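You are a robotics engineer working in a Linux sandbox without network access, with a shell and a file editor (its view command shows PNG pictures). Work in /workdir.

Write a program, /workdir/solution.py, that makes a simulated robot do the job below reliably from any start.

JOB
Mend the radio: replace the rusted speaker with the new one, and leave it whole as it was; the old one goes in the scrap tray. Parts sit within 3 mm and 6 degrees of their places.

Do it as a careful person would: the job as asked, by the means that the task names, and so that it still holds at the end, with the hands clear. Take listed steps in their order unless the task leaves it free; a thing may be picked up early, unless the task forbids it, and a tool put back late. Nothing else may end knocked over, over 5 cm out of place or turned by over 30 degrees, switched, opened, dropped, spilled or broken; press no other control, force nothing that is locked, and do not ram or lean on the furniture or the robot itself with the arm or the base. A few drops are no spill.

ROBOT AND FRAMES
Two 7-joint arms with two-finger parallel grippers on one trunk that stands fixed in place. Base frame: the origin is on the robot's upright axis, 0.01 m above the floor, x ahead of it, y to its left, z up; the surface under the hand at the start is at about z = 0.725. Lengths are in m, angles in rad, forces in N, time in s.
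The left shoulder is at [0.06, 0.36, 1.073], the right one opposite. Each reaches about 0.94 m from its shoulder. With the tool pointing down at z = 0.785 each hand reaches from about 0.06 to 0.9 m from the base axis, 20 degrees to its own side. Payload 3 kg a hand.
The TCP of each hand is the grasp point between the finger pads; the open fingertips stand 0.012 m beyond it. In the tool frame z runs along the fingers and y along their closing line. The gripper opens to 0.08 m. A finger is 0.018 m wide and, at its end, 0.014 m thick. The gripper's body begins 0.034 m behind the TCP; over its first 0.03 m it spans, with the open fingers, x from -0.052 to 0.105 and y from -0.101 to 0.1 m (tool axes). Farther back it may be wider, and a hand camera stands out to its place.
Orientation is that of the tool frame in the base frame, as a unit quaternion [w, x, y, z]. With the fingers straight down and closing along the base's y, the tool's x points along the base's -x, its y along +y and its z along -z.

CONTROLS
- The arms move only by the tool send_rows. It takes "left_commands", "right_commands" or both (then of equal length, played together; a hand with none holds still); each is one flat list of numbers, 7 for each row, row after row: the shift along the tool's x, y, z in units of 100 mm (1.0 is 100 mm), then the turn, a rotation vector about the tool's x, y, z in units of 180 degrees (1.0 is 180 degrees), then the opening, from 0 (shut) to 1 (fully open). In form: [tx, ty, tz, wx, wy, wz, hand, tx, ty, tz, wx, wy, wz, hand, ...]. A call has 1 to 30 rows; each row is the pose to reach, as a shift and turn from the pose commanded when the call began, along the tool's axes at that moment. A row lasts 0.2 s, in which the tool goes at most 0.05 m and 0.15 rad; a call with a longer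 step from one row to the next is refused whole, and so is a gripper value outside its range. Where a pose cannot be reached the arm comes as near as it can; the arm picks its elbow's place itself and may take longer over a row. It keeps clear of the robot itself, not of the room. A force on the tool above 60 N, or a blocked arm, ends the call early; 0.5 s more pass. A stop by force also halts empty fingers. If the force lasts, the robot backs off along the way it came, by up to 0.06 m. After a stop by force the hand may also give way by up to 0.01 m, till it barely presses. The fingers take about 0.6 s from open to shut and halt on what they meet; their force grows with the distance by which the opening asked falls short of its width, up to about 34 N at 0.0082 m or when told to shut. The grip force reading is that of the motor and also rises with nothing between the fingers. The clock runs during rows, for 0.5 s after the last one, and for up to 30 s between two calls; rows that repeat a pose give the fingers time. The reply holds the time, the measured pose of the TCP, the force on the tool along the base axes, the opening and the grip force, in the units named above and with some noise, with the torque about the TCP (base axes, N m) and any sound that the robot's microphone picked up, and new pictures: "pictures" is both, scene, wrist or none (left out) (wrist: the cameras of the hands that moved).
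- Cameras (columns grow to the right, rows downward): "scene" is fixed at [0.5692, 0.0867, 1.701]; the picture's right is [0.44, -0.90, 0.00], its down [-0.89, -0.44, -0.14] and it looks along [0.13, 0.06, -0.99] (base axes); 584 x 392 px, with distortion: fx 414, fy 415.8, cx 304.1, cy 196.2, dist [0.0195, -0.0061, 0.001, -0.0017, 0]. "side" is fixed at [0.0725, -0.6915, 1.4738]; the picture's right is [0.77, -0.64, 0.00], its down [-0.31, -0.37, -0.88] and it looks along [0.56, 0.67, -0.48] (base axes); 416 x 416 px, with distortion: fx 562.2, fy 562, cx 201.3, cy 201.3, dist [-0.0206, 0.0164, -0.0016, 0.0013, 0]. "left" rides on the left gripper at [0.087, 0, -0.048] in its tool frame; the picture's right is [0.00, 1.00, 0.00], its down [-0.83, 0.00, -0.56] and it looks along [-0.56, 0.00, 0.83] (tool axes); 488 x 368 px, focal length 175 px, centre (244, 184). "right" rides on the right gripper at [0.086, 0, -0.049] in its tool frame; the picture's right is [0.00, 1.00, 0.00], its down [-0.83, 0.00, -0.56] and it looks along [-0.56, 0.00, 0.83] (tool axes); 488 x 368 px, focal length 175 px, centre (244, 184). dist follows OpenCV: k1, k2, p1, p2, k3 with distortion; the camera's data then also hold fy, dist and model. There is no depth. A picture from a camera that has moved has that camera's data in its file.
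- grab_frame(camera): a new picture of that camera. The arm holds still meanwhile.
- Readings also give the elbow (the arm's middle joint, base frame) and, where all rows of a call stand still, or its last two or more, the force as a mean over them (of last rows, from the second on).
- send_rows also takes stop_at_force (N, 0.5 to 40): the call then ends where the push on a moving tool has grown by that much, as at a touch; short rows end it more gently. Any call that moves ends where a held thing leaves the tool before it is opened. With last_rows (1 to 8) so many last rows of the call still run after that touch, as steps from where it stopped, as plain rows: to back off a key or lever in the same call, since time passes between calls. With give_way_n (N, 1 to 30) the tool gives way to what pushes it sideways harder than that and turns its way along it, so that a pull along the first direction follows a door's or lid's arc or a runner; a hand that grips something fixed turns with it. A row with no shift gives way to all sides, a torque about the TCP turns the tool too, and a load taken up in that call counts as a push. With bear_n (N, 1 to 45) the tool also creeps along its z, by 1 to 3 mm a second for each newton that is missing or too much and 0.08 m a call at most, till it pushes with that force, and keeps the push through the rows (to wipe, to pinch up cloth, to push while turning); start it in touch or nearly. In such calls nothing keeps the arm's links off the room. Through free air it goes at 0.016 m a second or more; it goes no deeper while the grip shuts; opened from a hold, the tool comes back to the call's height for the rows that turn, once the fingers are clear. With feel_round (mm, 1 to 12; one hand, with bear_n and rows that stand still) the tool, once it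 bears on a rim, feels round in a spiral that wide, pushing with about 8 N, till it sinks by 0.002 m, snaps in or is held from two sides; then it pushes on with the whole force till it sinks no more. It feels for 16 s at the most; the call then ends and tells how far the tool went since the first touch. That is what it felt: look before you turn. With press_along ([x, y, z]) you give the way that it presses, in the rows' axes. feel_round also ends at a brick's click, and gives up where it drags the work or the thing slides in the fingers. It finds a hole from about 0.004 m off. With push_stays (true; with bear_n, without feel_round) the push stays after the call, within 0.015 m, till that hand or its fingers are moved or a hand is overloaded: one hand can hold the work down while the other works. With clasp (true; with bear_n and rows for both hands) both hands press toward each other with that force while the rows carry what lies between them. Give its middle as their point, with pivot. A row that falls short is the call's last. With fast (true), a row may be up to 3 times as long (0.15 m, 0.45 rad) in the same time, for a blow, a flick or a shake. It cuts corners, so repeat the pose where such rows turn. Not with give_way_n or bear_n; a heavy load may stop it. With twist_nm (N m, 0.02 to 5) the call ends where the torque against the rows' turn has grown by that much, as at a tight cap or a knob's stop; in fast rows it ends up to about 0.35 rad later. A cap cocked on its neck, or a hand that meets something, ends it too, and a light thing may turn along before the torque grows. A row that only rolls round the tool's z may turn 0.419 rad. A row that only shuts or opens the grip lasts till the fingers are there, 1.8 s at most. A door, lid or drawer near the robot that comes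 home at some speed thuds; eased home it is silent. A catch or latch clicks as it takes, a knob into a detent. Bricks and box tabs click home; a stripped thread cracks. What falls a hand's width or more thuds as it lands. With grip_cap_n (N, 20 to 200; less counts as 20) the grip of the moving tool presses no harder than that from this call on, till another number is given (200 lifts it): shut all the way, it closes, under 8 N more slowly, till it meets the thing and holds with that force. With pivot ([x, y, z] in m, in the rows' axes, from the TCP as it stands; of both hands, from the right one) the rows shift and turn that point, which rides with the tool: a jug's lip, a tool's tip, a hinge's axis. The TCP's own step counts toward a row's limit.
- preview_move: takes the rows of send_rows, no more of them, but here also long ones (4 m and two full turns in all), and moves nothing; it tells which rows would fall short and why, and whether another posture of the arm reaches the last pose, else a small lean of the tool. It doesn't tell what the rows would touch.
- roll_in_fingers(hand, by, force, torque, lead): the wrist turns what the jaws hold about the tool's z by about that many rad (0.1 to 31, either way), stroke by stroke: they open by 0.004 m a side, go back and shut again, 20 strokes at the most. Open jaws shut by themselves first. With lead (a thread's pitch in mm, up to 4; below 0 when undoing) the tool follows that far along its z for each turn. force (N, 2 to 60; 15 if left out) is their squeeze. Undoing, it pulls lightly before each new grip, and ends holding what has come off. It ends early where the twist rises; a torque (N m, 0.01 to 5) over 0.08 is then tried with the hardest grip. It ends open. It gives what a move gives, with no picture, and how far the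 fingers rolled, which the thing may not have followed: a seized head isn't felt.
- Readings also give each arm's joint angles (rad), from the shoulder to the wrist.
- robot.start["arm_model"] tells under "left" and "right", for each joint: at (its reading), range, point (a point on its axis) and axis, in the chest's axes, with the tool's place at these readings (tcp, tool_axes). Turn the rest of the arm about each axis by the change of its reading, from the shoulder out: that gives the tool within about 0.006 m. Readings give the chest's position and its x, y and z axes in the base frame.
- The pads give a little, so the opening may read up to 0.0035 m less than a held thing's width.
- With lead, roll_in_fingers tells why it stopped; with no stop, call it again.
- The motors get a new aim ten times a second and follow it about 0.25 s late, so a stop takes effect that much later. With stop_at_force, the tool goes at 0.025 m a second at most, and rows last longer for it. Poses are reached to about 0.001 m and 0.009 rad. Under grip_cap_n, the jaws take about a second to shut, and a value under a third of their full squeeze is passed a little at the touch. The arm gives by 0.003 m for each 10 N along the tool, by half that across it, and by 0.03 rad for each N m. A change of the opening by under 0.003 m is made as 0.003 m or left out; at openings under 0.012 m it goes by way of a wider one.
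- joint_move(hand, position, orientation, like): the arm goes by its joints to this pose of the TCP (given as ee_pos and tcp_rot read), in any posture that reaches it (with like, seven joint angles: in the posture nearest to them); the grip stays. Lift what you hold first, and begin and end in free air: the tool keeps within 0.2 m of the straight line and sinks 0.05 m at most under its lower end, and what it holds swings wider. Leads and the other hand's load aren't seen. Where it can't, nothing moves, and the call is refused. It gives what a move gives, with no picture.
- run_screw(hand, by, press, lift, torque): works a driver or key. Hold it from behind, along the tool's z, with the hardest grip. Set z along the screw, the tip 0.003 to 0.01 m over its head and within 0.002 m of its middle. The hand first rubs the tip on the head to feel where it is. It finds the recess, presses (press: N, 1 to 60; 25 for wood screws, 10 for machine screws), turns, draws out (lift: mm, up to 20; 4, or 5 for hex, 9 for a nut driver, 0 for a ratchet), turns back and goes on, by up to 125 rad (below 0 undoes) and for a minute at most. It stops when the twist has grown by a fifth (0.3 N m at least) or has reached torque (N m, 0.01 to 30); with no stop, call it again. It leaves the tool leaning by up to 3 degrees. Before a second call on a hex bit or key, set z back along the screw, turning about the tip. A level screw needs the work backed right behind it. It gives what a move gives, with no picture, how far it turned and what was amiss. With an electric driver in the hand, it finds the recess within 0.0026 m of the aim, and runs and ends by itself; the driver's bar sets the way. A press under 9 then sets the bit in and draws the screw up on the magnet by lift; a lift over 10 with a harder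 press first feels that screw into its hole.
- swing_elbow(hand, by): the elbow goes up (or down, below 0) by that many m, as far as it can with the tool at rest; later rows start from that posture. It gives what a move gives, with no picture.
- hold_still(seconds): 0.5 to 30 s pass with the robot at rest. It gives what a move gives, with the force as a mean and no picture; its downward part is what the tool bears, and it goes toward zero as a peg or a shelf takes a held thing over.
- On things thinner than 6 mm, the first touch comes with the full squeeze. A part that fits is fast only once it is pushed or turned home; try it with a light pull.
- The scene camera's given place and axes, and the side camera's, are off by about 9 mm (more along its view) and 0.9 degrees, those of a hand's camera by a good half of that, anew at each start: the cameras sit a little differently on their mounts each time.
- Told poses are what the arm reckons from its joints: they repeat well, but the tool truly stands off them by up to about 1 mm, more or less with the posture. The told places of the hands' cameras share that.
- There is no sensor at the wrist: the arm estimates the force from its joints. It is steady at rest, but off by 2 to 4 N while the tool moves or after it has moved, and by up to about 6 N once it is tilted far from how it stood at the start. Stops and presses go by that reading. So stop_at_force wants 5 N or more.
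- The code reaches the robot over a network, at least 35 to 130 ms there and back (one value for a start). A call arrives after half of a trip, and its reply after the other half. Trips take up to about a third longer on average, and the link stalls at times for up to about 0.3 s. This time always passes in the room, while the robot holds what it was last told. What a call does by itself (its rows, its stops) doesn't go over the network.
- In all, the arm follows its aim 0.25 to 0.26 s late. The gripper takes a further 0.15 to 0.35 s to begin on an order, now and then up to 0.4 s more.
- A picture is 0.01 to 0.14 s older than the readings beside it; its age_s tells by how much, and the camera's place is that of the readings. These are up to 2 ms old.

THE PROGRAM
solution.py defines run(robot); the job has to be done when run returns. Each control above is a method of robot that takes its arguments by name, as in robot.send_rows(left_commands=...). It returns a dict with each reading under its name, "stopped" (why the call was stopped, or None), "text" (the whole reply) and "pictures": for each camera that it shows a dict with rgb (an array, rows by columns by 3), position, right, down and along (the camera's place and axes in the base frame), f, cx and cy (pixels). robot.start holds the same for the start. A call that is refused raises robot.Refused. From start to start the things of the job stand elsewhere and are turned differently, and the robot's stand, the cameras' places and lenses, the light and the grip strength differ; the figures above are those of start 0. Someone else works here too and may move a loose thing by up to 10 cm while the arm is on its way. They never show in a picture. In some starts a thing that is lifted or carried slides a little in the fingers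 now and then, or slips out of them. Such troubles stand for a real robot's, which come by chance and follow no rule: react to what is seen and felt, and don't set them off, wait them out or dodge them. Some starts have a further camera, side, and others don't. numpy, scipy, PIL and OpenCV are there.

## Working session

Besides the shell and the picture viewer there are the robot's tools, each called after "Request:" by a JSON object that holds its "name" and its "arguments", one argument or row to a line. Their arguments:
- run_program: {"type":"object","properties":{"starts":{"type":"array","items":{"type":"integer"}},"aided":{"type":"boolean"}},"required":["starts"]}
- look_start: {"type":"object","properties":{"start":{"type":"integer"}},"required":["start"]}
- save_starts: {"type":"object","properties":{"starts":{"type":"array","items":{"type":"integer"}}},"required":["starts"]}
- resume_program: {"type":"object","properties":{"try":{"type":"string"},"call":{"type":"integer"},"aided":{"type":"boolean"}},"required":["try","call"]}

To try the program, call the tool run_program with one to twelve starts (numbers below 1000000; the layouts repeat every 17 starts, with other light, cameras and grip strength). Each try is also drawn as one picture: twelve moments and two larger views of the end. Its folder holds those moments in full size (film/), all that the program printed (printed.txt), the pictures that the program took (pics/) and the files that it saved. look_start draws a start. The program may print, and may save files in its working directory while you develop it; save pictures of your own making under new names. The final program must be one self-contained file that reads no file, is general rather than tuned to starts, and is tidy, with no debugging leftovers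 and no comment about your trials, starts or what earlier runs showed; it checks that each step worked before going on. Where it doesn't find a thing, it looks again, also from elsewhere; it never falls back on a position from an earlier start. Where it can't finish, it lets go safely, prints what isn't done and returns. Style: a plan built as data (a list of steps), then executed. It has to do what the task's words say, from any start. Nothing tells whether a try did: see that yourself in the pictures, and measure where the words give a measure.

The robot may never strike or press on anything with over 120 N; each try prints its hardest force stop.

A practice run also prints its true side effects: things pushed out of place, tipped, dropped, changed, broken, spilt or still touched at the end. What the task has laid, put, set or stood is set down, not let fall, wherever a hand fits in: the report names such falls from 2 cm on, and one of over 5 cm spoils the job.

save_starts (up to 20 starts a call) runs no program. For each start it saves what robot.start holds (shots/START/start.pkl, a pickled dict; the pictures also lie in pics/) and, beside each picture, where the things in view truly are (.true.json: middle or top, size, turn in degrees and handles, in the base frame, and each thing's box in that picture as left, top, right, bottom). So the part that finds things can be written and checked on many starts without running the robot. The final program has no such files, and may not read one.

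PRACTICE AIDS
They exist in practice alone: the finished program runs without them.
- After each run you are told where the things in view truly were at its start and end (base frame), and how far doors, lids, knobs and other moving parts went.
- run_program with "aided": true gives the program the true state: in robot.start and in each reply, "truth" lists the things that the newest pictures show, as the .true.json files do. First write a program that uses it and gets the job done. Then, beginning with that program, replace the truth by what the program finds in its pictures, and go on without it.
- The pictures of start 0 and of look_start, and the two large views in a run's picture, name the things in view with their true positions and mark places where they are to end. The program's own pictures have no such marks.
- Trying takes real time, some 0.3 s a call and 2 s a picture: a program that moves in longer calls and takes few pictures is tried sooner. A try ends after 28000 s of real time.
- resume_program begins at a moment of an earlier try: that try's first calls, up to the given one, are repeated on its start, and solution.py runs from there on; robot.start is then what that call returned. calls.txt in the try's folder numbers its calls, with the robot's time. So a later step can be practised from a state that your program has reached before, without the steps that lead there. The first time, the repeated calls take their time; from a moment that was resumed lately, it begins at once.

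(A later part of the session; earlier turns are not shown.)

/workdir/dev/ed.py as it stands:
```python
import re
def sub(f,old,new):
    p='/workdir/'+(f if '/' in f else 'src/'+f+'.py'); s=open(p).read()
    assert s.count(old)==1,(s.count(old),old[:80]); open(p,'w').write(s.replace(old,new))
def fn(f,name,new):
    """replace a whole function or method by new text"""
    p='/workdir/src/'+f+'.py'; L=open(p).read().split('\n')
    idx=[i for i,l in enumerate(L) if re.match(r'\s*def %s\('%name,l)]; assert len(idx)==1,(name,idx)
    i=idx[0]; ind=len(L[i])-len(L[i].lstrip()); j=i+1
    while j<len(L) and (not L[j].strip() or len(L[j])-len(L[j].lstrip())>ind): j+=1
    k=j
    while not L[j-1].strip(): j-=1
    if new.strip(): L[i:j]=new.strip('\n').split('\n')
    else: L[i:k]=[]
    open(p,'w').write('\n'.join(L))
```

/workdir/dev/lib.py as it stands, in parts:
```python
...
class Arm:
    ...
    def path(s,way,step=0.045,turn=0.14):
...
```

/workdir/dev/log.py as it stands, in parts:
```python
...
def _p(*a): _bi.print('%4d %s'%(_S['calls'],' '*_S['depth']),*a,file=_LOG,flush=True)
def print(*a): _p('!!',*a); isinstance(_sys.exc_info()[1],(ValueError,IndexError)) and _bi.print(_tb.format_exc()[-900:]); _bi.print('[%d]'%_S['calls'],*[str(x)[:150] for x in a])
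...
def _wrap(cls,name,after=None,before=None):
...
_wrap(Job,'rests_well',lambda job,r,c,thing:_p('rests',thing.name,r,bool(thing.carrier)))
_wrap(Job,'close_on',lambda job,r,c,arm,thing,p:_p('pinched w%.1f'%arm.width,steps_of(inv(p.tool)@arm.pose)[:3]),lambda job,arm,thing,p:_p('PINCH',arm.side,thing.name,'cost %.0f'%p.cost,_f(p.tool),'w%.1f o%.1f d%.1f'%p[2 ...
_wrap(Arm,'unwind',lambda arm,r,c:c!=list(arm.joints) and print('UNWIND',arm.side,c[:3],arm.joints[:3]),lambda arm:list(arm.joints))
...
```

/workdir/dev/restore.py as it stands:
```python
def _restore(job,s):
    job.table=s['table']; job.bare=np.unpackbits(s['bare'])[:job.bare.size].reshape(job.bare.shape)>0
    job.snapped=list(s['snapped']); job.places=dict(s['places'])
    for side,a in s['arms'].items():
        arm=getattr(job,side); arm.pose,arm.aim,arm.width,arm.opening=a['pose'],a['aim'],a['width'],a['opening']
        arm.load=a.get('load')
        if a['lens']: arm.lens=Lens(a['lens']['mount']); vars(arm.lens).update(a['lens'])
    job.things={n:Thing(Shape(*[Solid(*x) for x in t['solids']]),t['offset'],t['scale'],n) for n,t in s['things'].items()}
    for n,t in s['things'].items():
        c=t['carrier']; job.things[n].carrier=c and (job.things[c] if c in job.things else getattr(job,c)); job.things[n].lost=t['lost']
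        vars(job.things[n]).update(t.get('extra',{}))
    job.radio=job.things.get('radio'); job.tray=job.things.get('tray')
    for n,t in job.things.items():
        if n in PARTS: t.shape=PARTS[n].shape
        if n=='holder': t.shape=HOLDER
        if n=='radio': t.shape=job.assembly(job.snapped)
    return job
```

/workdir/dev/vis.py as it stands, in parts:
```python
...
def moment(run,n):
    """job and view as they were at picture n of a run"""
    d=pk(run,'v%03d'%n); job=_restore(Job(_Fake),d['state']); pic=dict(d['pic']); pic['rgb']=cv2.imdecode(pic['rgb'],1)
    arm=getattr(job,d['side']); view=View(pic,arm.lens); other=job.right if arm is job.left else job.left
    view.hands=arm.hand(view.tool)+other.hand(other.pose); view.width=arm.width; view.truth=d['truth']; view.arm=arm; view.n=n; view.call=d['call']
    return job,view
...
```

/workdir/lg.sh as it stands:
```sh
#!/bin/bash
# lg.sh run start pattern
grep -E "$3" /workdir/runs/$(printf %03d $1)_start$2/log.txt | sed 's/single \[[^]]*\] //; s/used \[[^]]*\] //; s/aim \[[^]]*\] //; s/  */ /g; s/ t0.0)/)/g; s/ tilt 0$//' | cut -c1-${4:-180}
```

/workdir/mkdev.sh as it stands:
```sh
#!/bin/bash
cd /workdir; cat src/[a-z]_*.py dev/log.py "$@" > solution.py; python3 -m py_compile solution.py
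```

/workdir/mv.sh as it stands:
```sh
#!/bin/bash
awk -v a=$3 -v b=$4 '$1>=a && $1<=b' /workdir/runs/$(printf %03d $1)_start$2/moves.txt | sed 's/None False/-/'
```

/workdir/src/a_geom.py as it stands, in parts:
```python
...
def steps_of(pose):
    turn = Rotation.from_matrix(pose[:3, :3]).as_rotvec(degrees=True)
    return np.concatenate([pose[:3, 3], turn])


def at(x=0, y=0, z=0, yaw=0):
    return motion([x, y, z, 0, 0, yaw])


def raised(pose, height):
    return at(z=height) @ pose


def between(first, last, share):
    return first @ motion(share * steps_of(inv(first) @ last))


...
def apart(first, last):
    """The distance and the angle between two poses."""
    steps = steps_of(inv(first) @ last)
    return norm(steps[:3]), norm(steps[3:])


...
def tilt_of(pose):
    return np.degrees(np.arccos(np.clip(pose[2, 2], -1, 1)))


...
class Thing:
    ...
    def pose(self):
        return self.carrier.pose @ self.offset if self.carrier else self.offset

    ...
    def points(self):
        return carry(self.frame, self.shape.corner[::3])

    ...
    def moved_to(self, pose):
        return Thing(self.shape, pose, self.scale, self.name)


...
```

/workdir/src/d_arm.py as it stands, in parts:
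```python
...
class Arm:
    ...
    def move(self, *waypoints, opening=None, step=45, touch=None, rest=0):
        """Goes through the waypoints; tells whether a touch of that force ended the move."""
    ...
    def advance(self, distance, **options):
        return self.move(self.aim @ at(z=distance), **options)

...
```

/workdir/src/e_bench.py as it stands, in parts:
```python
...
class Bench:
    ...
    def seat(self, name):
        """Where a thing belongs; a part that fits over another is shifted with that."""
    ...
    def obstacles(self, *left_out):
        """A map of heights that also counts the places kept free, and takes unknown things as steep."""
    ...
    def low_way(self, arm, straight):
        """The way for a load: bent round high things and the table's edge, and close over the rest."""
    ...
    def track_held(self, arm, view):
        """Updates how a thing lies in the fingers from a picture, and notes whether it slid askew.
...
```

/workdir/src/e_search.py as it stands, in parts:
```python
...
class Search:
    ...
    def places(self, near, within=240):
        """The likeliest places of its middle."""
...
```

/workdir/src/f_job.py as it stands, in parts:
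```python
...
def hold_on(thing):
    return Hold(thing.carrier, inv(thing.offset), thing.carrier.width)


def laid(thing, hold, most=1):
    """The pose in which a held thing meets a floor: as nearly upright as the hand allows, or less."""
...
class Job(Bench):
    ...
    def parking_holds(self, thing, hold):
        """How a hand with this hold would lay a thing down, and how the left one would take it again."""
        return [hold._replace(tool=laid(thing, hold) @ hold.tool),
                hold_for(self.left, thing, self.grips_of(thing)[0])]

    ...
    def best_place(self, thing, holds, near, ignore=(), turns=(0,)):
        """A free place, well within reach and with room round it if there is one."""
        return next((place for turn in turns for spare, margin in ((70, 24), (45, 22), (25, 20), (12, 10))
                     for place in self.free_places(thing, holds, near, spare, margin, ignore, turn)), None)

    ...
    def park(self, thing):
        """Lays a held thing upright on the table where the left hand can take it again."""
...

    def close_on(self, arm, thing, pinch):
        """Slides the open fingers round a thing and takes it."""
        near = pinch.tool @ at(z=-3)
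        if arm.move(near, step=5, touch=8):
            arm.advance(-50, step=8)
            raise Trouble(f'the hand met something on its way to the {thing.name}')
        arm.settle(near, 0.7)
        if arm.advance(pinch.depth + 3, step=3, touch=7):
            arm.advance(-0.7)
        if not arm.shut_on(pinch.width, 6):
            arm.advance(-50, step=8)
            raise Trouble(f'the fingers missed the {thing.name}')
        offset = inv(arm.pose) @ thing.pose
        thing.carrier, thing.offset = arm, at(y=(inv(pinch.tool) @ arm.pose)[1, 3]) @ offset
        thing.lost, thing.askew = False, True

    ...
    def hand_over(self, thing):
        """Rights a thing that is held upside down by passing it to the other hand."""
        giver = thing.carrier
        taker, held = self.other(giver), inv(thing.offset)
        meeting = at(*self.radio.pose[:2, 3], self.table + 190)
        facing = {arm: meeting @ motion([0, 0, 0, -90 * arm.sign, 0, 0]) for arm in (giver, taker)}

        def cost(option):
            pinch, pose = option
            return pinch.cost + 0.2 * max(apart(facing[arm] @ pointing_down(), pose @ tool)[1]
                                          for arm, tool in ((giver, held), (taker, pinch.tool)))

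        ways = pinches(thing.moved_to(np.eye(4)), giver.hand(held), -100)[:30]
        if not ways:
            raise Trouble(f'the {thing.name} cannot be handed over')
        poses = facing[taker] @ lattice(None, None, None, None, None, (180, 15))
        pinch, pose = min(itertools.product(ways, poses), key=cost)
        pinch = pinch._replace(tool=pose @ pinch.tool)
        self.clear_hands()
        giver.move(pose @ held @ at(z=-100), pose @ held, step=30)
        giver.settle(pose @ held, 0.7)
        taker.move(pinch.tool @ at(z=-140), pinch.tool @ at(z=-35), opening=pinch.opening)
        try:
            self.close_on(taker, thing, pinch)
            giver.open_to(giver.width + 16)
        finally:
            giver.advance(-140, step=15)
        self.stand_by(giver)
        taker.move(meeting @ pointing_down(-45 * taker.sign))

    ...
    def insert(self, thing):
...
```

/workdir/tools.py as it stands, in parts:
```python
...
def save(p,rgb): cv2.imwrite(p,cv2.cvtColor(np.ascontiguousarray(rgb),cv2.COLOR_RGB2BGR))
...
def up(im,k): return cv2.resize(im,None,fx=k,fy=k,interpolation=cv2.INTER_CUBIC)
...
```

Request:
{"name": "run_program", "arguments": {
  "starts": [258,263,264,265,266,267,268,269],
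  "aided": true
}}

```text
start 258: the program ran to its end; ended at 752 s after 467 calls; force stops 0; side effects: none; picture: runs/059_start258/film.png
truly, at the start (base frame, m): new speaker middle [0.706, -0.091, 0.734], turned -126.0 degrees; radio chassis middle [0.815, 0.115, 0.776], turned -98.0 degrees; flat battery pack middle [0.811, 0.091, 0.778], turned -98.0 degrees; belt clip middle [0.82, 0.15, 0.793], turned -98.0 degrees; scrap tray top [0.748, 0.347, 0.732], turned -98.0 degrees; log book middle [0.57, -0.344, 0.737], turned -94.0 degrees; scrap tray middle [0.748, 0.347, 0.739], turned -98.0 degrees; radio housing middle [0.821, 0.167, 0.765], turned -98.0 degrees
truly, at the end (base frame, m): new speaker middle [0.81, 0.086, 0.745], turned -124.0 degrees; radio chassis middle [0.815, 0.116, 0.776], turned -99.0 degrees; flat battery pack middle [0.812, 0.092, 0.778], turned -99.0 degrees; belt clip middle [0.82, 0.15, 0.793], turned -99.0 degrees; rusted speaker middle [0.745, 0.342, 0.738], turned -90.0 degrees; scrap tray top [0.748, 0.347, 0.732], turned -98.0 degrees; yellow t-shirt middle [0.739, -0.499, 0.732], its own corners (two of the hem, then the upper outer ends) [[0.989, -0.254, 0.729], [0.916, -0.747, 0.729], [0.563, -0.845, 0.73], [0.928, -0.227, 0.73]], the middle of its top edge [0.859, -0.605, 0.734], 61% lying open; log book middle [0.57, -0.344, 0.737], turned -94.0 degrees; scrap tray middle [0.748, 0.347, 0.739], turned -98.0 degrees; torch middle [0.703, -0.849, 0.771], turned -98.0 degrees; radio housing middle [0.822, 0.168, 0.765], turned -99.0 degrees
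[426] lower_into radio False touch at [ 0.48 -0.1   5.97  0.11 -0.08  0.08]
[433] lower_into radio False touch at [ 0.22 -0.06  5.68  0.31 -0.05  0.08]
[454] lower_into radio False touch at [-0.12  0.46  5.89  0.11  0.15  0.08]
[467] The radio is mended.
calls 467 pics 85 sim 752 real 557

start 263: the program ran to its end; ended at 682 s after 418 calls; force stops 0; side effects: none; picture: runs/059_start263/film.png
truly, at the start (base frame, m): new speaker middle [0.626, -0.054, 0.75], turned -77.0 degrees; radio chassis middle [0.793, 0.159, 0.793], turned -97.0 degrees; flat battery pack middle [0.79, 0.135, 0.794], turned -97.0 degrees; belt clip middle [0.797, 0.195, 0.809], turned -97.0 degrees; scrap tray top [0.719, 0.39, 0.747], turned -97.0 degrees; log book middle [0.562, -0.307, 0.752], turned -93.0 degrees; scrap tray middle [0.719, 0.39, 0.754], turned -97.0 degrees
truly, at the end (base frame, m): new speaker middle [0.789, 0.13, 0.761], turned -80.0 degrees; radio chassis middle [0.793, 0.16, 0.793], turned -97.0 degrees; flat battery pack middle [0.79, 0.136, 0.794], turned -97.0 degrees; belt clip middle [0.797, 0.195, 0.809], turned -97.0 degrees; rusted speaker middle [0.719, 0.389, 0.754], turned -90.0 degrees; scrap tray top [0.719, 0.39, 0.747], turned -97.0 degrees; yellow t-shirt middle [0.736, -0.457, 0.748], its own corners (two of the hem, then the upper outer ends) [[0.977, -0.205, 0.745], [0.92, -0.699, 0.745], [0.57, -0.807, 0.746], [0.916, -0.179, 0.746]], the middle of its top edge [0.858, -0.559, 0.749], 61% lying open; scrap tray middle [0.719, 0.39, 0.754], turned -97.0 degrees; log book middle [0.562, -0.307, 0.752], turned -93.0 degrees; radio housing middle [0.798, 0.213, 0.781], turned -97.0 degrees; torch middle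 [0.71, -0.808, 0.79], turned -97.0 degrees; earpiece case middle [0.791, -0.807, 0.755], turned -97.0 degrees
[294] still v54 can False e0.00 c0.00 TRUE d[39.8 48.5 -0.4] yaw+3.8 tilt 0
[418] The radio is mended.
calls 418 pics 75 sim 682 real 504

start 264: the program ran to its end; ended at 694 s after 423 calls; force stops 0; side effects: none; picture: runs/059_start264/film.png
truly, at the start (base frame, m): new speaker middle [0.715, -0.094, 0.747], turned -84.0 degrees; radio chassis middle [0.816, 0.146, 0.79], turned -98.0 degrees; flat battery pack middle [0.813, 0.122, 0.791], turned -98.0 degrees; belt clip middle [0.821, 0.18, 0.806], turned -98.0 degrees; scrap tray top [0.746, 0.377, 0.745], turned -98.0 degrees; log book middle [0.578, -0.317, 0.75], turned -94.0 degrees; scrap tray middle [0.746, 0.377, 0.753], turned -98.0 degrees; yellow t-shirt middle [0.749, -0.47, 0.746], its own corners (two of the hem, then the upper outer ends) [[0.995, -0.221, 0.743], [0.929, -0.715, 0.743], [0.577, -0.817, 0.744], [0.934, -0.194, 0.744]], the middle of its top edge [0.87, -0.574, 0.747], 61% lying open; radio housing middle [0.822, 0.198, 0.778], turned -98.0 degrees
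truly, at the end (base frame, m): new speaker middle [0.812, 0.117, 0.758], turned -84.0 degrees; radio chassis middle [0.816, 0.146, 0.789], turned -98.0 degrees; flat battery pack middle [0.813, 0.122, 0.791], turned -98.0 degrees; belt clip middle [0.821, 0.181, 0.806], turned -98.0 degrees; rusted speaker middle [0.742, 0.372, 0.752], turned -90.0 degrees; scrap tray top [0.747, 0.377, 0.745], turned -98.0 degrees; yellow t-shirt middle [0.749, -0.47, 0.746], its own corners (two of the hem, then the upper outer ends) [[0.995, -0.221, 0.743], [0.929, -0.715, 0.743], [0.577, -0.817, 0.744], [0.934, -0.194, 0.744]], the middle of its top edge [0.87, -0.574, 0.747], 61% lying open; scrap tray middle [0.747, 0.377, 0.753], turned -98.0 degrees; log book middle [0.578, -0.317, 0.75], turned -94.0 degrees; radio housing middle [0.822, 0.198, 0.778], turned -98.0 degrees
[423] The radio is mended.
calls 423 pics 75 sim 694 real 507

start 265: the program ran to its end; ended at 683 s after 410 calls; force stops 0; side effects: none; picture: runs/059_start265/film.png
truly, at the start (base frame, m): new speaker middle [0.637, 0.04, 0.731], turned -89.0 degrees; radio chassis middle [0.79, 0.221, 0.772], turned -93.0 degrees; flat battery pack middle [0.789, 0.198, 0.774], turned -93.0 degrees; belt clip middle [0.792, 0.254, 0.788], turned -93.0 degrees; scrap tray top [0.701, 0.445, 0.729], turned -93.0 degrees; scrap tray middle [0.701, 0.445, 0.737], turned -93.0 degrees; radio housing middle [0.791, 0.271, 0.761], turned -93.0 degrees
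truly, at the end (base frame, m): new speaker middle [0.789, 0.194, 0.742], turned -93.0 degrees; radio chassis middle [0.79, 0.221, 0.772], turned -93.0 degrees; flat battery pack middle [0.789, 0.198, 0.774], turned -93.0 degrees; belt clip middle [0.792, 0.255, 0.788], turned -93.0 degrees; rusted speaker middle [0.701, 0.444, 0.736], turned -90.0 degrees; scrap tray top [0.701, 0.445, 0.729], turned -93.0 degrees; scrap tray middle [0.701, 0.445, 0.737], turned -93.0 degrees; yellow t-shirt middle [0.775, -0.398, 0.73], its own corners (two of the hem, then the upper outer ends) [[0.999, -0.13, 0.727], [0.975, -0.627, 0.727], [0.633, -0.759, 0.728], [0.936, -0.108, 0.728]], the middle of its top edge [0.904, -0.492, 0.731], 61% lying open; log book middle [0.592, -0.26, 0.735], turned -89.0 degrees; radio housing middle [0.792, 0.271, 0.761], turned -93.0 degrees; torch middle [0.773, -0.749, 0.774], turned -93.0 degrees; earpiece case middle [0.853, -0.743, 0.737], turned -93.0 degrees
[410] The radio is mended.
calls 410 pics 75 sim 683 real 486

start 266: the program ran to its end; ended at 738 s after 424 calls; force stops 0; side effects: none; picture: runs/059_start266/film.png
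truly, at the start (base frame, m): new speaker middle [0.766, 0.022, 0.747], turned -94.0 degrees; radio chassis middle [0.788, 0.271, 0.789], turned -88.0 degrees; flat battery pack middle [0.789, 0.247, 0.791], turned -88.0 degrees; belt clip middle [0.787, 0.307, 0.806], turned -88.0 degrees; scrap tray top [0.681, 0.488, 0.744], turned -88.0 degrees; log book middle [0.629, -0.224, 0.75], turned -84.0 degrees; scrap tray middle [0.681, 0.488, 0.751], turned -88.0 degrees; radio housing middle [0.785, 0.324, 0.777], turned -88.0 degrees
truly, at the end (base frame, m): new speaker middle [0.789, 0.242, 0.758], turned -92.0 degrees; radio chassis middle [0.788, 0.271, 0.789], turned -88.0 degrees; flat battery pack middle [0.789, 0.247, 0.791], turned -88.0 degrees; belt clip middle [0.786, 0.307, 0.806], turned -88.0 degrees; rusted speaker middle [0.677, 0.486, 0.751], turned -90.0 degrees; scrap tray top [0.681, 0.488, 0.744], turned -88.0 degrees; scrap tray middle [0.681, 0.488, 0.751], turned -88.0 degrees; radio housing middle [0.785, 0.324, 0.777], turned -88.0 degrees; yellow t-shirt middle [0.823, -0.347, 0.745], its own corners (two of the hem, then the upper outer ends) [[1.025, -0.061, 0.742], [1.041, -0.559, 0.742], [0.711, -0.718, 0.742], [0.961, -0.045, 0.742]], the middle of its top edge [0.96, -0.43, 0.746], 61% lying open; log book middle [0.629, -0.224, 0.75], turned -84.0 degrees; torch middle [0.85, -0.697, 0.79], turned -88.0 degrees; earpiece case middle [0.93, -0.684, 0.751], turned -88.0 degrees
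[424] The radio is mended.
calls 424 pics 79 sim 738 real 590

start 267: the program ran to its end; ended at 886 s after 500 calls; force stops 1, the hardest at 60 N; side effects: mend case tipped; mend case is still touched; picture: runs/059_start267/film.png
truly, at the start (base frame, m): new speaker middle [0.651, 0.037, 0.742], turned -125.0 degrees; radio chassis middle [0.79, 0.207, 0.787], turned -92.0 degrees; flat battery pack middle [0.789, 0.181, 0.789], turned -92.0 degrees; belt clip middle [0.791, 0.245, 0.805], turned -92.0 degrees; scrap tray top [0.698, 0.431, 0.739], turned -92.0 degrees; log book middle [0.599, -0.277, 0.744], turned -88.0 degrees; scrap tray middle [0.698, 0.431, 0.746], turned -92.0 degrees
truly, at the end (base frame, m): new speaker middle [0.651, 0.449, 0.855], turned 4.0 degrees; radio chassis middle [0.62, 0.48, 0.868], turned -46.0 degrees; flat battery pack middle [0.628, 0.472, 0.844], turned -45.0 degrees; belt clip middle [0.596, 0.504, 0.892], turned -46.0 degrees; rusted speaker middle [0.695, 0.428, 0.746], turned -90.0 degrees; scrap tray top [0.698, 0.43, 0.739], turned -92.0 degrees; radio housing middle [0.609, 0.493, 0.923], turned -45.0 degrees; scrap tray middle [0.698, 0.43, 0.746], turned -92.0 degrees; yellow t-shirt middle [0.784, -0.412, 0.74], its own corners (two of the hem, then the upper outer ends) [[1.004, -0.14, 0.737], [0.988, -0.638, 0.737], [0.648, -0.775, 0.738], [0.941, -0.12, 0.738]], the middle of its top edge [0.915, -0.504, 0.741], 61% lying open; log book middle [0.599, -0.277, 0.744], turned -88.0 degrees; torch middle [0.788, -0.763, 0.784], turned -92.0 degrees; earpiece case middle [0.868, -0.756, 0.747], turned -92.0 degrees
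[55] radio to work place: the load slipped in the left hand
[279] lower_into ring False touch at [ 1.16 -0.37  8.7   0.    0.09  0.27]
[425] radio to holder: the load slipped in the left hand
[460] HANDOVER radio
[467] radio to holder: the hand met something on its way to the radio
[467] HANDOVER radio
[474] radio to holder: the hand met something on its way to the radio
[474] HANDOVER radio
[480] radio to holder: the right hand fell short of its aim
[480] HANDOVER radio
[483] radio to holder: stopped in row 12 (left hand): the force on the tool passed its limit at 60 N (the readings are from after the stop); the commanded p
[485] radio to holder: stopped in row 3 (left hand): the arm was blocked; the commanded pose is now the measured one
[487] radio to holder: stopped in row 2 (left hand): the arm was blocked (hand on something outside); the commanded pose is now the measured one
[489] radio to holder: stopped in row 3 (left hand): the arm was blocked; the commanded pose is now the measured one
[491] radio to holder: stopped in row 3 (left hand): the arm was blocked (hand on something outside); the commanded pose is now the measured one
[493] radio to holder: stopped in row 3 (left hand): the arm was blocked; the commanded pose is now the measured one
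[500] Not done: radio to holder, clear hands
calls 500 pics 97 sim 886 real 874

start 268: the program ran to its end; ended at 747 s after 443 calls; force stops 0; side effects: none; picture: runs/059_start268/film.png
truly, at the start (base frame, m): new speaker middle [0.861, -0.05, 0.738], turned -109.0 degrees; radio chassis middle [0.822, 0.173, 0.782], turned -96.0 degrees; flat battery pack middle [0.819, 0.147, 0.784], turned -96.0 degrees; belt clip middle [0.826, 0.209, 0.8], turned -96.0 degrees; scrap tray top [0.746, 0.402, 0.735], turned -96.0 degrees; scrap tray middle [0.746, 0.402, 0.742], turned -96.0 degrees; log book middle [0.595, -0.296, 0.74], turned -92.0 degrees; radio housing middle [0.827, 0.228, 0.77], turned -96.0 degrees
truly, at the end (base frame, m): new speaker middle [0.819, 0.142, 0.749], turned -112.0 degrees; radio chassis middle [0.823, 0.173, 0.782], turned -97.0 degrees; flat battery pack middle [0.82, 0.148, 0.784], turned -97.0 degrees; belt clip middle [0.827, 0.21, 0.8], turned -97.0 degrees; rusted speaker middle [0.745, 0.401, 0.742], turned -90.0 degrees; scrap tray top [0.747, 0.402, 0.735], turned -96.0 degrees; scrap tray middle [0.747, 0.402, 0.742], turned -96.0 degrees; yellow t-shirt middle [0.77, -0.444, 0.735], its own corners (two of the hem, then the upper outer ends) [[1.01, -0.19, 0.732], [0.956, -0.685, 0.732], [0.606, -0.796, 0.735], [0.948, -0.165, 0.734]], the middle of its top edge [0.893, -0.546, 0.737], 61% lying open; log book middle [0.595, -0.296, 0.74], turned -92.0 degrees; radio housing middle [0.827, 0.228, 0.77], turned -96.0 degrees
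[288] still v53 board False e0.01 c0.00 TRUE d[-77.4  10.7   0.8] yaw-3.4 tilt 0
[443] The radio is mended.
calls 443 pics 81 sim 747 real 566

start 269: the program ran to its end; ended at 655 s after 405 calls; force stops 0; side effects: none; picture: runs/059_start269/film.png
truly, at the start (base frame, m): new speaker middle [0.641, 0.07, 0.75], turned -82.0 degrees; radio chassis middle [0.786, 0.219, 0.795], turned -92.0 degrees; flat battery pack middle [0.785, 0.193, 0.797], turned -92.0 degrees; belt clip middle [0.788, 0.256, 0.813], turned -92.0 degrees; scrap tray top [0.695, 0.443, 0.747], turned -92.0 degrees; scrap tray middle [0.695, 0.443, 0.755], turned -92.0 degrees; log book middle [0.593, -0.264, 0.752], turned -88.0 degrees
truly, at the end (base frame, m): new speaker middle [0.785, 0.187, 0.762], turned -83.0 degrees; radio chassis middle [0.787, 0.219, 0.795], turned -92.0 degrees; flat battery pack middle [0.786, 0.194, 0.797], turned -93.0 degrees; belt clip middle [0.788, 0.257, 0.813], turned -92.0 degrees; rusted speaker middle [0.696, 0.443, 0.754], turned -90.0 degrees; scrap tray top [0.695, 0.443, 0.747], turned -92.0 degrees; scrap tray middle [0.695, 0.443, 0.755], turned -92.0 degrees; yellow t-shirt middle [0.777, -0.4, 0.748], its own corners (two of the hem, then the upper outer ends) [[0.999, -0.13, 0.745], [0.979, -0.627, 0.745], [0.639, -0.762, 0.746], [0.936, -0.109, 0.746]], the middle of its top edge [0.907, -0.493, 0.749], 61% lying open; log book middle [0.593, -0.264, 0.752], turned -88.0 degrees; radio housing middle [0.788, 0.275, 0.783], turned -92.0 degrees; torch middle [0.779, -0.752, 0.786], turned -92.0 degrees; earpiece case middle [0.859, -0.745, 0.755], turned -92.0 degrees
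[405] The radio is mended.
calls 405 pics 75 sim 655 real 468
```

```bash
cd /workdir; ./lg.sh 59 267 '' 190 | awk '($1>=50 && $1<=72) || ($1>=420 && $1<=484)' | grep -v 'settle\|rests' | cut -c1-190; ./mv.sh 59 267 423 426;  ./mv.sh 59 267 458 468 | cut -c1-150
```

```text
 51 still v19 radio True e0.85 c0.75 TRUE d[-0.7 -0. -0.7] yaw+0.2
 53 grasp radio left (42, 23, 64, -90, 0) dw -0.7 off [ 0. -0.2 0.07]
 55 text: ['stopped in row 7 (left hand): the held thing left the tool; the commanded pose is now the measured one']
 55 !! radio to work place: the load slipped in the left hand
 65 lie v22 radio True c0.69 e0.82 g0.31 tilt 0 at [-64. 68. -1.] alt c-0.17 t176 TRUE d[ 0. -0.3 0.2] yaw+0.5
 71 lie v25 radio True c0.89 e0.90 g0.29 tilt 0 at [-64. 68. -1.] alt c0.01 t5 TRUE d[-0. -0.3 -0.1] yaw+0.5
 71 found radio (678.3 168.4 734.7 y17.5) TRUE d[-0. -0.3 -0.1] yaw+0.5
 421 grasp radio left (42, 23, 64, -90, 0) dw -0.6 off [-0.2 0.21 -0.09]
 424 held v83 radio wide [-6.18 2.77 8.58] SLID e0.17 c0.57 e0.59 c0.75 TRUE d[-0.4 -0.7 1.5] yaw+0.3 tilt 9
 425 text: ['stopped in row 9 (left hand): the held thing left the tool; the commanded pose is now the measured one']
 425 !! radio to holder: the load slipped in the left hand
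 433 lie v86 radio True c0.40 e0.75 g0.38 tilt 175 at [-73. 108. -28.] alt c0.12 t180 TRUE d[ 0.2 0.1 -0.6] yaw+0.1 tilt 175
 439 lie v89 radio False c0.14 e0.52 g0.35 tilt 171 at [-70. 108. -27.] alt c0.03 t180 TRUE d[3.1 0.5 0.3] yaw+1.4 tilt 175
 455 lie v97 radio True c0.21 e0.55 g0.38 tilt 173 at [-71. 107. -28.] alt c0.13 t180 TRUE d[ 2.2 -0.6 -0.8] yaw-0.0 tilt 175
 455 found radio (659.8 206.2 796.6 y4.0 t6.5) TRUE d[ 2.2 -0.6 -0.8] yaw-0.0 tilt 175
 456 PINCH left radio cost 40 (653.8 276.4 813.2 y-86.3 t5.5) w67.0 o81.0 d9.0
 459 pinched w67.8 [0.12 0.3 8.86]
 460 !! HANDOVER radio
 464 PINCH right radio cost 5 (603.6 139.2 925.1 y-90.0 t90.0) w29.6 o43.6 d9.0
 467 !! radio to holder: the hand met something on its way to the radio
 467 !! HANDOVER radio
 471 PINCH right radio cost 5 (595.6 279.9 925.1 y-90.0 t90.0) w29.6 o43.6 d9.0
 474 !! radio to holder: the hand met something on its way to the radio
 474 !! HANDOVER radio
 478 PINCH right radio cost 5 (586.3 423.1 925.1 y-90.0 t90.0) w29.6 o43.6 d9.0
 479 text: ['right hand out of reach, approached as far as the arm can: row 3 (row 3: the arm is stretched; short by 0.003 m and 0.0 rad)']
 480 !! radio to holder: the right hand fell short of its aim
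 480 !! HANDOVER radio
 483 text: ['the left wrist leant on something, up to 41 N', 'stopped in row 12 (left hand): the force on the tool passed its limit at 60 N (the readings are from after the stop); the comman
 483 !! radio to holder: stopped in row 12 (left hand): the force on the tool passed its limit at 60 N (the readings are from after the stop); the commanded pose is now the measured one
 484 text: ['the left wrist leant on something, up to 25 N']
423 left travel 12 - aim (791.2 251.2 805.7 y-91.7 t0.1) pose (790.9 250.9 804.4 y-91.6 t0.3) F 1 -0 -4.1 w 67.0 j -0.2 1.0 0.4
426 left open_to 2 - aim (725.9 203.9 835.8 y-91.4 t7.2) pose (726.3 203.3 836.5 y-91.5 t7.1) F 1 -0 0.1 w 0.0 j -0.3 0.8 0.5
458 left advance 5 7 False aim (654.5 276.5 804.3 y-86.3 t5.4) pose (654.2 276.7 804.5 y-86.3 t5.4) F 1 -1 1.2 w 80.0 j -0.2 0.6 0.3
459 left open_to 2 - aim (654.6 276.5 804.4 y-86.3 t5.4) pose (654.9 276.6 804.4 y-86.4 t5.3) F 1 -2 0.1 w 67.8 j -0.2 0.6 0.3
460 left rise 4 - aim (654.5 276.5 818.2 y-86.4 t5.4) pose (654.3 276.3 818.1 y-86.4 t5.3) F 1 0 -3.1 w 67.5 j -0.2 0.6 0.3
461 left stand_by 8 - aim (620.0 479.9 955.0 y-44.9 t0.0) pose (619.9 479.6 954.7 y-44.8 t0.1) F 2 -0 -6.1 w 67.3 j -0.4 0.2 0.2
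462 left hand_over 17 - aim (588.5 209.4 924.9 y-130.5 t89.8) pose (588.2 209.6 924.5 y-102.3 t89.9) F 0 -1 -5.6 w 67.3 j -0.6 0.6 0.6
463 left settle 1 - aim (588.5 209.4 925.0 y-134.7 t89.8) pose (588.3 209.6 924.7 y-114.9 t89.8) F 0 -1 -5.4 w 67.3 j -0.6 0.6 0.6
464 right hand_over 16 - aim (603.7 104.1 925.5 y-116.6 t90.0) pose (603.9 104.0 926.4 y-116.6 t89.8) F -1 -2 3.3 w 43.5 j -0.1 0.8 0.7
465 right close_on 7 8 True aim (603.7 106.6 925.5 y-116.6 t90.0) pose (604.0 106.6 925.8 y-135.1 t89.8) F -0 -1 4.3 w 43.5 j -0.1 0.8 0.7
466 right advance 7 - aim (603.5 56.2 925.6 y-125.7 t89.9) pose (603.1 55.3 926.1 y-135.1 t89.8) F 0 -0 3.7 w 43.5 j -0.2 0.8 0.6
467 left advance 10 - aim (580.4 349.4 924.5 y-156.4 t89.8) pose (580.6 349.9 924.4 y136.7 t89.8) F -1 -2 -5.4 w 67.3 j -0.8 0.6 0.4
468 right stand_by 14 - aim (620.1 -480.3 955.3 y45.0 t0.0) pose (620.2 -480.9 955.7 y45.0 t0.1) F -1 -1 -0.1 w 43.5 j -0.3 0.2 0.1
```

View /workdir/runs/059_start267/film.png

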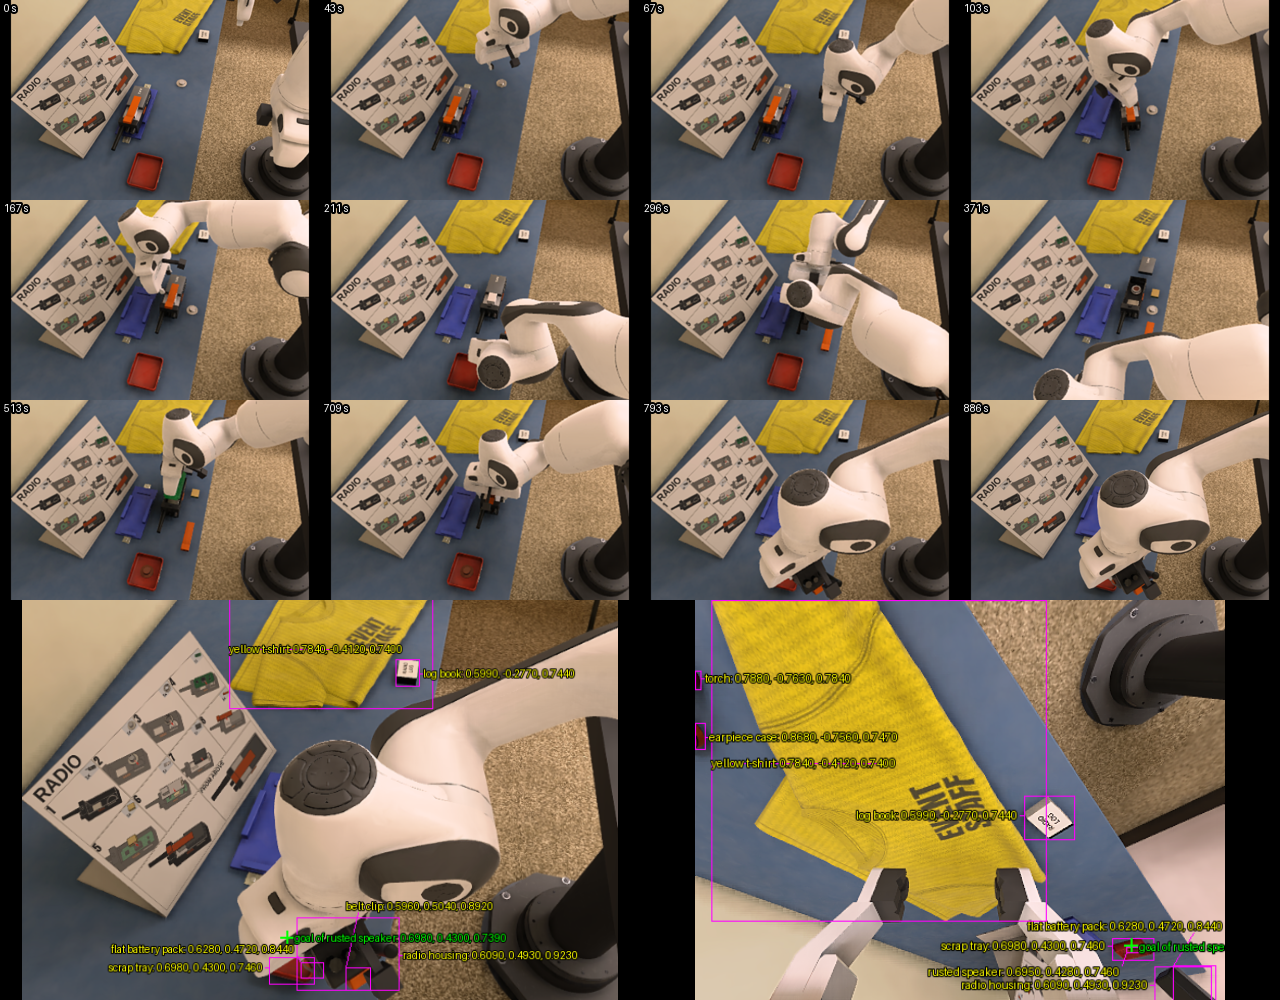

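```bash
cd /workdir; ./mv.sh 59 267 469 484 | cut -c1-140; cd dev; cat > t23.py <<'E'
from vis import *
job,view=moment((59,267),83); arm=job.left; r=job.radio
job.track_held(arm,view)
lie,holds=laid(r,hold_on(r)),job.parking_holds(r,hold_on(r))
place=job.best_place(r,holds,job.places['radio'][:2,3]); goal=raised(place@lie@inv(r.offset),16)
d,a=apart(arm.aim,goal); st=np.array([between(arm.aim,goal,s) for s in np.linspace(0,1,int(max(d/18,a/7))+2)])
for w in job.low_way(arm,st):
    p=r.moved_to(w@r.offset).points; print(w[:3,3].round(),round(p[:,2].min()-job.table))
ob=job.obstacles(r); im=np.uint8(np.clip(ob*4,0,255)); im=np.dstack([im,im,im]); im[job.bare&(ob==0)]=(0,0,90)
save('/workdir/tmp/a.png',up(im[50:170,110:320][::-1,::-1].copy(),4))
E
python3 t23.py
```

```text
469 left stand_by 14 - aim (619.9 480.1 955.0 y-45.0 t0.2) pose (619.6 480.4 954.9 y-45.0 t0.6) F -0 -2 -2.9 w 67.3 j -0.4 0.2 0.2
470 left hand_over 17 - aim (580.6 350.2 925.2 y-93.9 t90.0) pose (580.5 350.6 925.6 y1.7 t89.6) F -0 -2 -5.8 w 67.3 j -0.8 0.6 0.4
471 right hand_over 17 - aim (595.4 244.6 925.4 y-26.5 t90.0) pose (594.8 243.9 926.2 y-26.4 t89.8) F -1 -2 4.4 w 43.5 j 0.2 1.0 0.7
472 right close_on 7 8 True aim (595.5 254.6 925.3 y-26.5 t90.0) pose (596.2 254.6 925.7 y-45.0 t89.8) F -0 -0 3.4 w 43.5 j 0.2 1.1 0.7
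473 right advance 7 - aim (595.5 204.4 925.5 y-39.9 t89.9) pose (595.5 203.8 925.8 y-45.0 t89.8) F 1 -0 3.3 w 43.5 j 0.1 1.0 0.7
474 left advance 10 - aim (572.0 490.7 924.7 y-109.7 t90.0) pose (571.2 492.6 923.5 y-133.1 t89.9) F 1 -2 -6.7 w 67.3 j -0.9 0.7 0.3
475 right stand_by 17 - aim (620.0 -480.1 954.6 y45.1 t0.1) pose (620.0 -480.2 953.3 y45.3 t0.4) F 0 0 0.9 w 43.5 j -0.2 0.2 0.0
476 left stand_by 14 - aim (619.9 480.7 954.9 y-44.9 t0.2) pose (619.6 482.4 954.4 y-44.6 t0.6) F 0 -0 -6.1 w 67.3 j -0.4 0.2 0.2
477 left hand_over 17 - aim (571.2 493.6 925.1 y-103.0 t90.0) pose (571.2 494.4 925.1 y-24.9 t89.7) F -0 -2 -5.4 w 67.5 j -0.9 0.7 0.3
478 right hand_over 20 - aim (586.9 387.7 925.1 y-180.0 t90.0) pose (588.5 386.9 925.1 y-179.9 t89.8) F -0 -2 4.1 w 43.5 j 0.6 1.4 0.6
480 left advance 10 - aim (562.8 633.7 925.0 y-103.0 t90.0) pose (562.3 634.6 924.9 y92.6 t90.0) F 1 -2 -5.5 w 67.3 j -1.0 1.0 0.2
481 right stand_by 21 - aim (619.7 -480.1 955.6 y45.0 t0.1) pose (619.0 -480.2 956.8 y45.0 t0.3) F 1 0 0.5 w 43.5 j -0.1 0.2 -0.1
482 left stand_by 14 - aim (620.1 480.5 955.2 y-45.0 t0.1) pose (620.3 481.7 955.5 y-45.0 t0.3) F 0 -1 -5.2 w 67.3 j -0.4 0.2 0.2
484 left open_to 2 - aim (568.3 687.0 930.7 y-23.1 t73.6) pose (569.0 686.8 931.7 y-23.7 t73.9) F -0 -1 -6.9 w 67.3 j -0.9 1.0 0.2
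[791. 251. 827.] 34
[788. 252. 825.] 34
[783. 251. 822.] 33
[777. 248. 820.] 33
[767. 242. 817.] 32
[753. 232. 809.] 26
[736. 218. 812.] 32
[716. 202. 811.] 32
[693. 183. 809.] 33
[670. 163. 790.] 16
```

View /workdir/tmp/a.png

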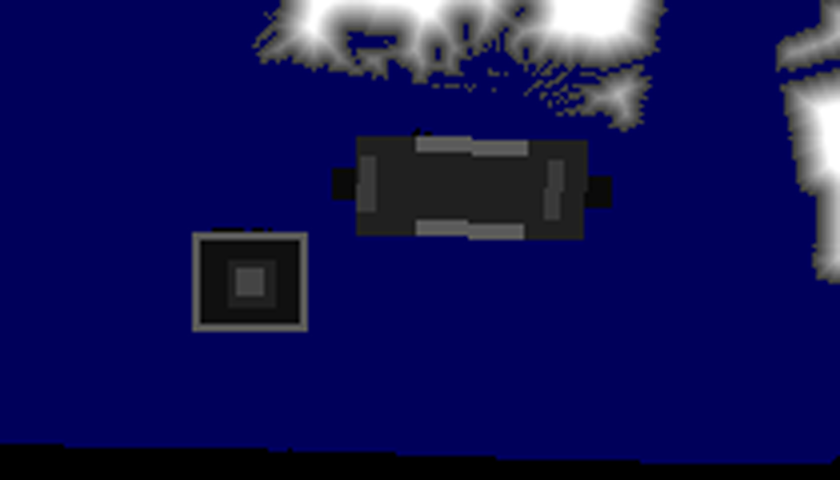

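```bash
cd /workdir/dev; sed -n 424,428p ../runs/059_start267/calls.txt | cut -c1-900; cat > t23.py <<'E'
from vis import *
job,view=moment((59,267),83); arm=job.left; r=job.radio; o=r.offset
job.track_held(arm,view); print(steps_of(r.offset@inv(o)),job.places['radio'][:3,3],arm.aim[:3,3])
def send(poses,touch):
    for w in poses: print(w[:3,3].round(),round(180-tilt_of(w),1),round(r.moved_to(w@r.offset).points[:,2].min()-job.table))
    raise SystemExit
arm.send=send
job.park(r)
E
python3 t23.py
```

```text
424 711.9 s grab_frame
425 714.9 s send_rows
426 715.9 s send_rows
427 716.9 s send_rows
428 719.2 s send_rows
[-6.18 -0.01  2.77  0.04  8.58 -0.  ] [668.  112.  735.1] [791.19 251.16 805.73]
[791. 251. 827.] 0.1 34
[788. 252. 825.] 1.1 34
[783. 251. 822.] 2.0 33
[777. 248. 820.] 3.0 33
[767. 242. 817.] 3.9 32
[753. 232. 809.] 4.9 26
[736. 218. 812.] 5.9 32
[716. 202. 811.] 6.8 32
[693. 183. 809.] 7.8 33
[681. 173. 800.] 8.3 25
[670. 163. 790.] 8.7 16
[670. 163. 790.] 8.7 16
[670. 163. 790.] 8.7 16
```

```bash
cd /workdir; ./mv.sh 59 267 53 58 | cut -c1-140; ./mv.sh 59 267 421 428 | cut -c1-140; cat dev/restore.py; cat mkres.sh; ls runs/059_start267/film
```

```text
53 left open_to 2 - aim (791.5 251.0 780.6 y-91.9 t0.2) pose (791.6 251.0 780.5 y-91.9 t0.3) F 2 -1 1.8 w 67.0 j -0.0 1.0 0.3
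54 left rise 7 - aim (791.4 251.0 807.3 y-91.9 t0.1) pose (791.2 250.9 807.3 y-91.9 t0.2) F 2 -0 -4.0 w 67.0 j -0.0 1.0 0.3
56 left open_to 2 - aim (723.0 196.7 807.8 y-91.5 t0.7) pose (722.9 196.5 807.7 y-91.6 t0.7) F 1 -1 -0.4 w 48.0 j -0.0 0.8 0.3
57 left rise 15 7 True aim (723.0 196.7 807.7 y-91.5 t0.7) pose (723.8 196.9 807.7 y-91.6 t1.1) F 2 -2 -0.6 w 48.0 j -0.0 0.8 0.3
58 left open_to 2 - aim (722.8 196.7 807.5 y-91.5 t0.6) pose (722.3 196.7 807.2 y-91.6 t0.6) F -0 -2 -0.6 w 56.8 j -0.0 0.8 0.3
421 left open_to 2 - aim (669.1 150.2 772.4 y-90.4 t0.1) pose (669.0 150.3 772.3 y-90.3 t0.2) F 1 -1 -0.3 w 67.0 j -0.1 0.8 0.4
422 left rise 4 - aim (669.1 150.2 784.4 y-90.4 t0.1) pose (669.2 150.2 784.4 y-90.4 t0.0) F 2 -0 -4.5 w 67.0 j -0.1 0.8 0.4
423 left travel 12 - aim (791.2 251.2 805.7 y-91.7 t0.1) pose (790.9 250.9 804.4 y-91.6 t0.3) F 1 -0 -4.1 w 67.0 j -0.2 1.0 0.4
426 left open_to 2 - aim (725.9 203.9 835.8 y-91.4 t7.2) pose (726.3 203.3 836.5 y-91.5 t7.1) F 1 -0 0.1 w 0.0 j -0.3 0.8 0.5
427 left rise 2 - aim (726.0 203.7 855.3 y-91.4 t7.1) pose (726.4 203.3 855.8 y-91.5 t7.1) F 0 -2 -1.1 w 0.0 j -0.3 0.7 0.5
428 left travel 9 - aim (723.0 212.0 857.2 y-55.0 t6.1) pose (723.0 211.9 857.3 y-54.9 t6.2) F 1 -1 0.0 w 80.0 j -0.1 0.7 0.4
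def _restore(job,s):
    job.table=s['table']; job.bare=np.unpackbits(s['bare'])[:job.bare.size].reshape(job.bare.shape)>0
    job.snapped=list(s['snapped']); job.places=dict(s['places'])
    for side,a in s['arms'].items():
        arm=getattr(job,side); arm.pose,arm.aim,arm.width,arm.opening=a['pose'],a['aim'],a['width'],a['opening']
        arm.load=a.get('load')
        if a['lens']: arm.lens=Lens(a['lens']['mount']); vars(arm.lens).update(a['lens'])
    job.things={n:Thing(Shape(*[Solid(*x) for x in t['solids']]),t['offset'],t['scale'],n) for n,t in s['things'].items()}
    for n,t in s['things'].items():
        c=t['carrier']; job.things[n].carrier=c and (job.things[c] if c in job.things else getattr(job,c)); job.things[n].lost=t['lost']
        vars(job.things[n]).update(t.get('extra',{}))
    job.radio=job.things.get('radio'); job.tray=job.things.get('tray')
    for n,t in job.things.items():
        if n in PARTS: t.shape=PARTS[n].shape
        if n=='holder': t.shape=HOLDER
        if n=='radio': t.shape=job.assembly(job.snapped)
    return job
#!/bin/bash
# mkres.sh RUNDIR CALL 'first step' NSTEPS [extra.py]
cd /workdir
python3 - "$@" <<'PY' > tmp/res.py
import sys,base64,zlib
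d,c,first,n=sys.argv[1:5]
b=base64.b64encode(zlib.compress(open('runs/%s/s%03d.pkl'%(d,int(c)),'rb').read())).decode()
print(open('dev/restore.py').read())
print('''
def _run(robot):
    import base64,zlib
    job=_restore(Job(robot),_pk.loads(zlib.decompress(base64.b64decode(%r))))
    k=[describe(s) for s in PLAN].index(%r)
    for step in PLAN[k:k+%s]:
        if not attempt(job,step): return print('FAILED',describe(step))
    print('done')
'''%(b,first,n))
PY
./mkdev.sh tmp/res.py "${@:5}"
00_0s.png
01_43s.png
02_67s.png
03_103s.png
04_167s.png
05_211s.png
06_296s.png
07_371s.png
08_513s.png
09_709s.png
10_793s.png
11_886s.png
```

```bash
cd /workdir; cat > tmp/e.py <<'E'
import sys,glob; sys.path.insert(0,'/workdir/dev')
from ed import *
sub('f_job','''    def close_on(self, arm, thing, pinch):''','''    def close_on(self, arm, thing, pinch, touch=7):''')
sub('f_job','''        if arm.move(near, step=5, touch=8):''','''        if arm.move(near, step=5, touch=touch + 2):''')
sub('f_job','''        if arm.advance(pinch.depth + 3, step=3, touch=7):''','''        if arm.advance(pinch.depth + 3, step=3, touch=touch):''')
sub('f_job','''            self.close_on(taker, thing, pinch)
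''','''            self.close_on(taker, thing, pinch, touch=16)  # a level hand feels forces poorly
''')
sub('f_job','''        meeting = at(*self.radio.pose[:2, 3], self.table + 190)
''','''        meeting = at(*self.places.get('radio', self.seat('radio'))[:2, 3], self.table + 190)
''')
sub('dev/log.py',"lambda job,r,c,arm,thing,p:_p('pinched","lambda job,r,c,arm,thing,p,**k:_p('pinched")
sub('dev/log.py',"lambda job,arm,thing,p:_p('PINCH","lambda job,arm,thing,p,**k:_p('PINCH")
E
python3 tmp/e.py; ls runs/059_start267/s4*; ./lg.sh 59 258 'radio' 170 | awk '$1>=415' | grep -v still | cut -c1-170; ./lg.sh 59 258 ' radio \(|find_radio' 170 | head -4
cat > tmp/x.py <<'E'
_wrap(Bench,'low_way',lambda job,r,c,*a:_p('WAY',r[:,:3,3].round().astype(int).tolist()))
E
./mkres.sh 059_start267 $(ls runs/059_start267/s4*.pkl | tail -1 | sed 's/.*\/s//; s/.pkl//') 'radio to holder' 2 tmp/x.py
```

```text
runs/059_start267/s414.pkl
 418 grasp radio left (42, 23, 64, -90, 0) dw -1.2 off [ 0.15 -0.6 -0.22]
 421 held v78 radio wide [-0.73 0.34 0.43] e0.50 c0.67 e0.49 c0.67 TRUE d[-0.2 -0.3 0.4] yaw+0.2
 426 !! lower_into radio False touch at [ 0.48 -0.1 5.97 0.11 -0.08 0.08]
 428 held v79 radio wide [-0.13 0.44 0.47] e0.50 c0.63 e0.49 c0.63 TRUE d[-0.3 -0.5 0.4] yaw+0.5 tilt 1
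 433 !! lower_into radio False touch at [ 0.22 -0.06 5.68 0.31 -0.05 0.08]
 435 let_go radio (692.7 79.8 727.8 y-8.6) held at [-0.03 0.34 0.61 0.55 0.05 -0. ] push -1.2
 440 track v80 radio True (692.4 80.4 727.8 y-9.4) joint [-0.43 0.47 -0.8 ] e0.41 c0.71 e0.70 c0.70 TRUE d[-0.3 0.7 0.1] yaw-0.4
 442 track v81 radio True (692.5 80.3 727.8 y-9.4) joint [0.11 0.01 0.04] e0.36 c0.53 e0.73 c0.73 TRUE d[-0.2 0.7 0.1] yaw-0.4
 447 grasp radio left (42, 23, 64, -90, 0) dw -1.2 off [-0.37 -0.17 -0.22]
 450 held v83 radio wide [-0.67 0.26 0.01] e0.57 c0.35 e0.56 c0.35 TRUE d[-0.2 -0.2 0.1] yaw+0.5
 454 !! lower_into radio False touch at [-0.12 0.46 5.89 0.11 0.15 0.08]
 456 held v84 radio wide [-0.15 0.13 0.04] e0.54 c0.32 e0.54 c0.33 TRUE d[-0.5 0.1 0. ] yaw-0.5 tilt 1
 460 lower_into radio True touch at [ 0.05 -1.3 -0.04 -0.11 0.08 0.16]
 460 let_go radio (815.1 115.4 735.8 y-8.6) held at [ 0.05 -0.7 -0.04 -0.11 0.08 0.16] push -1.3
 466 track v85 radio True (815.4 115.9 735.8 y-8.9) joint [ 0.23 0.54 -0.27] e0.18 c0.40 e0.72 c0.79 TRUE d[0.2 0.4 0.1] yaw+0.1
 467 !! The radio is mended.
 19 find_radio v8 (814.2 115.9 735.8 y-8.2) 0.9800000000000001 best 1.60 TRUE d[-0.7 0.8 -0.3] yaw-0.2
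 25 radio (815.1 115.3 735.8 y-9.0) s 0.9924 lens [ 2.54 -2.9 -6.93 0.02 -0.49 0.83] TRUE d[1. 0.7 0.1] yaw-1.0
 58 let_go radio (692.1 80.2 727.8 y-9.0) held at [-0.03 -0. 0.2 0. 0.09 0.03] push -2.9
 71 radio (692.7 79.9 727.8 y-8.5) s 0.9922 lens [ 1.35 -2.85 -7. 0.1 -0.04 0.57] TRUE d[0.2 0.4 0.1] yaw-0.5
```

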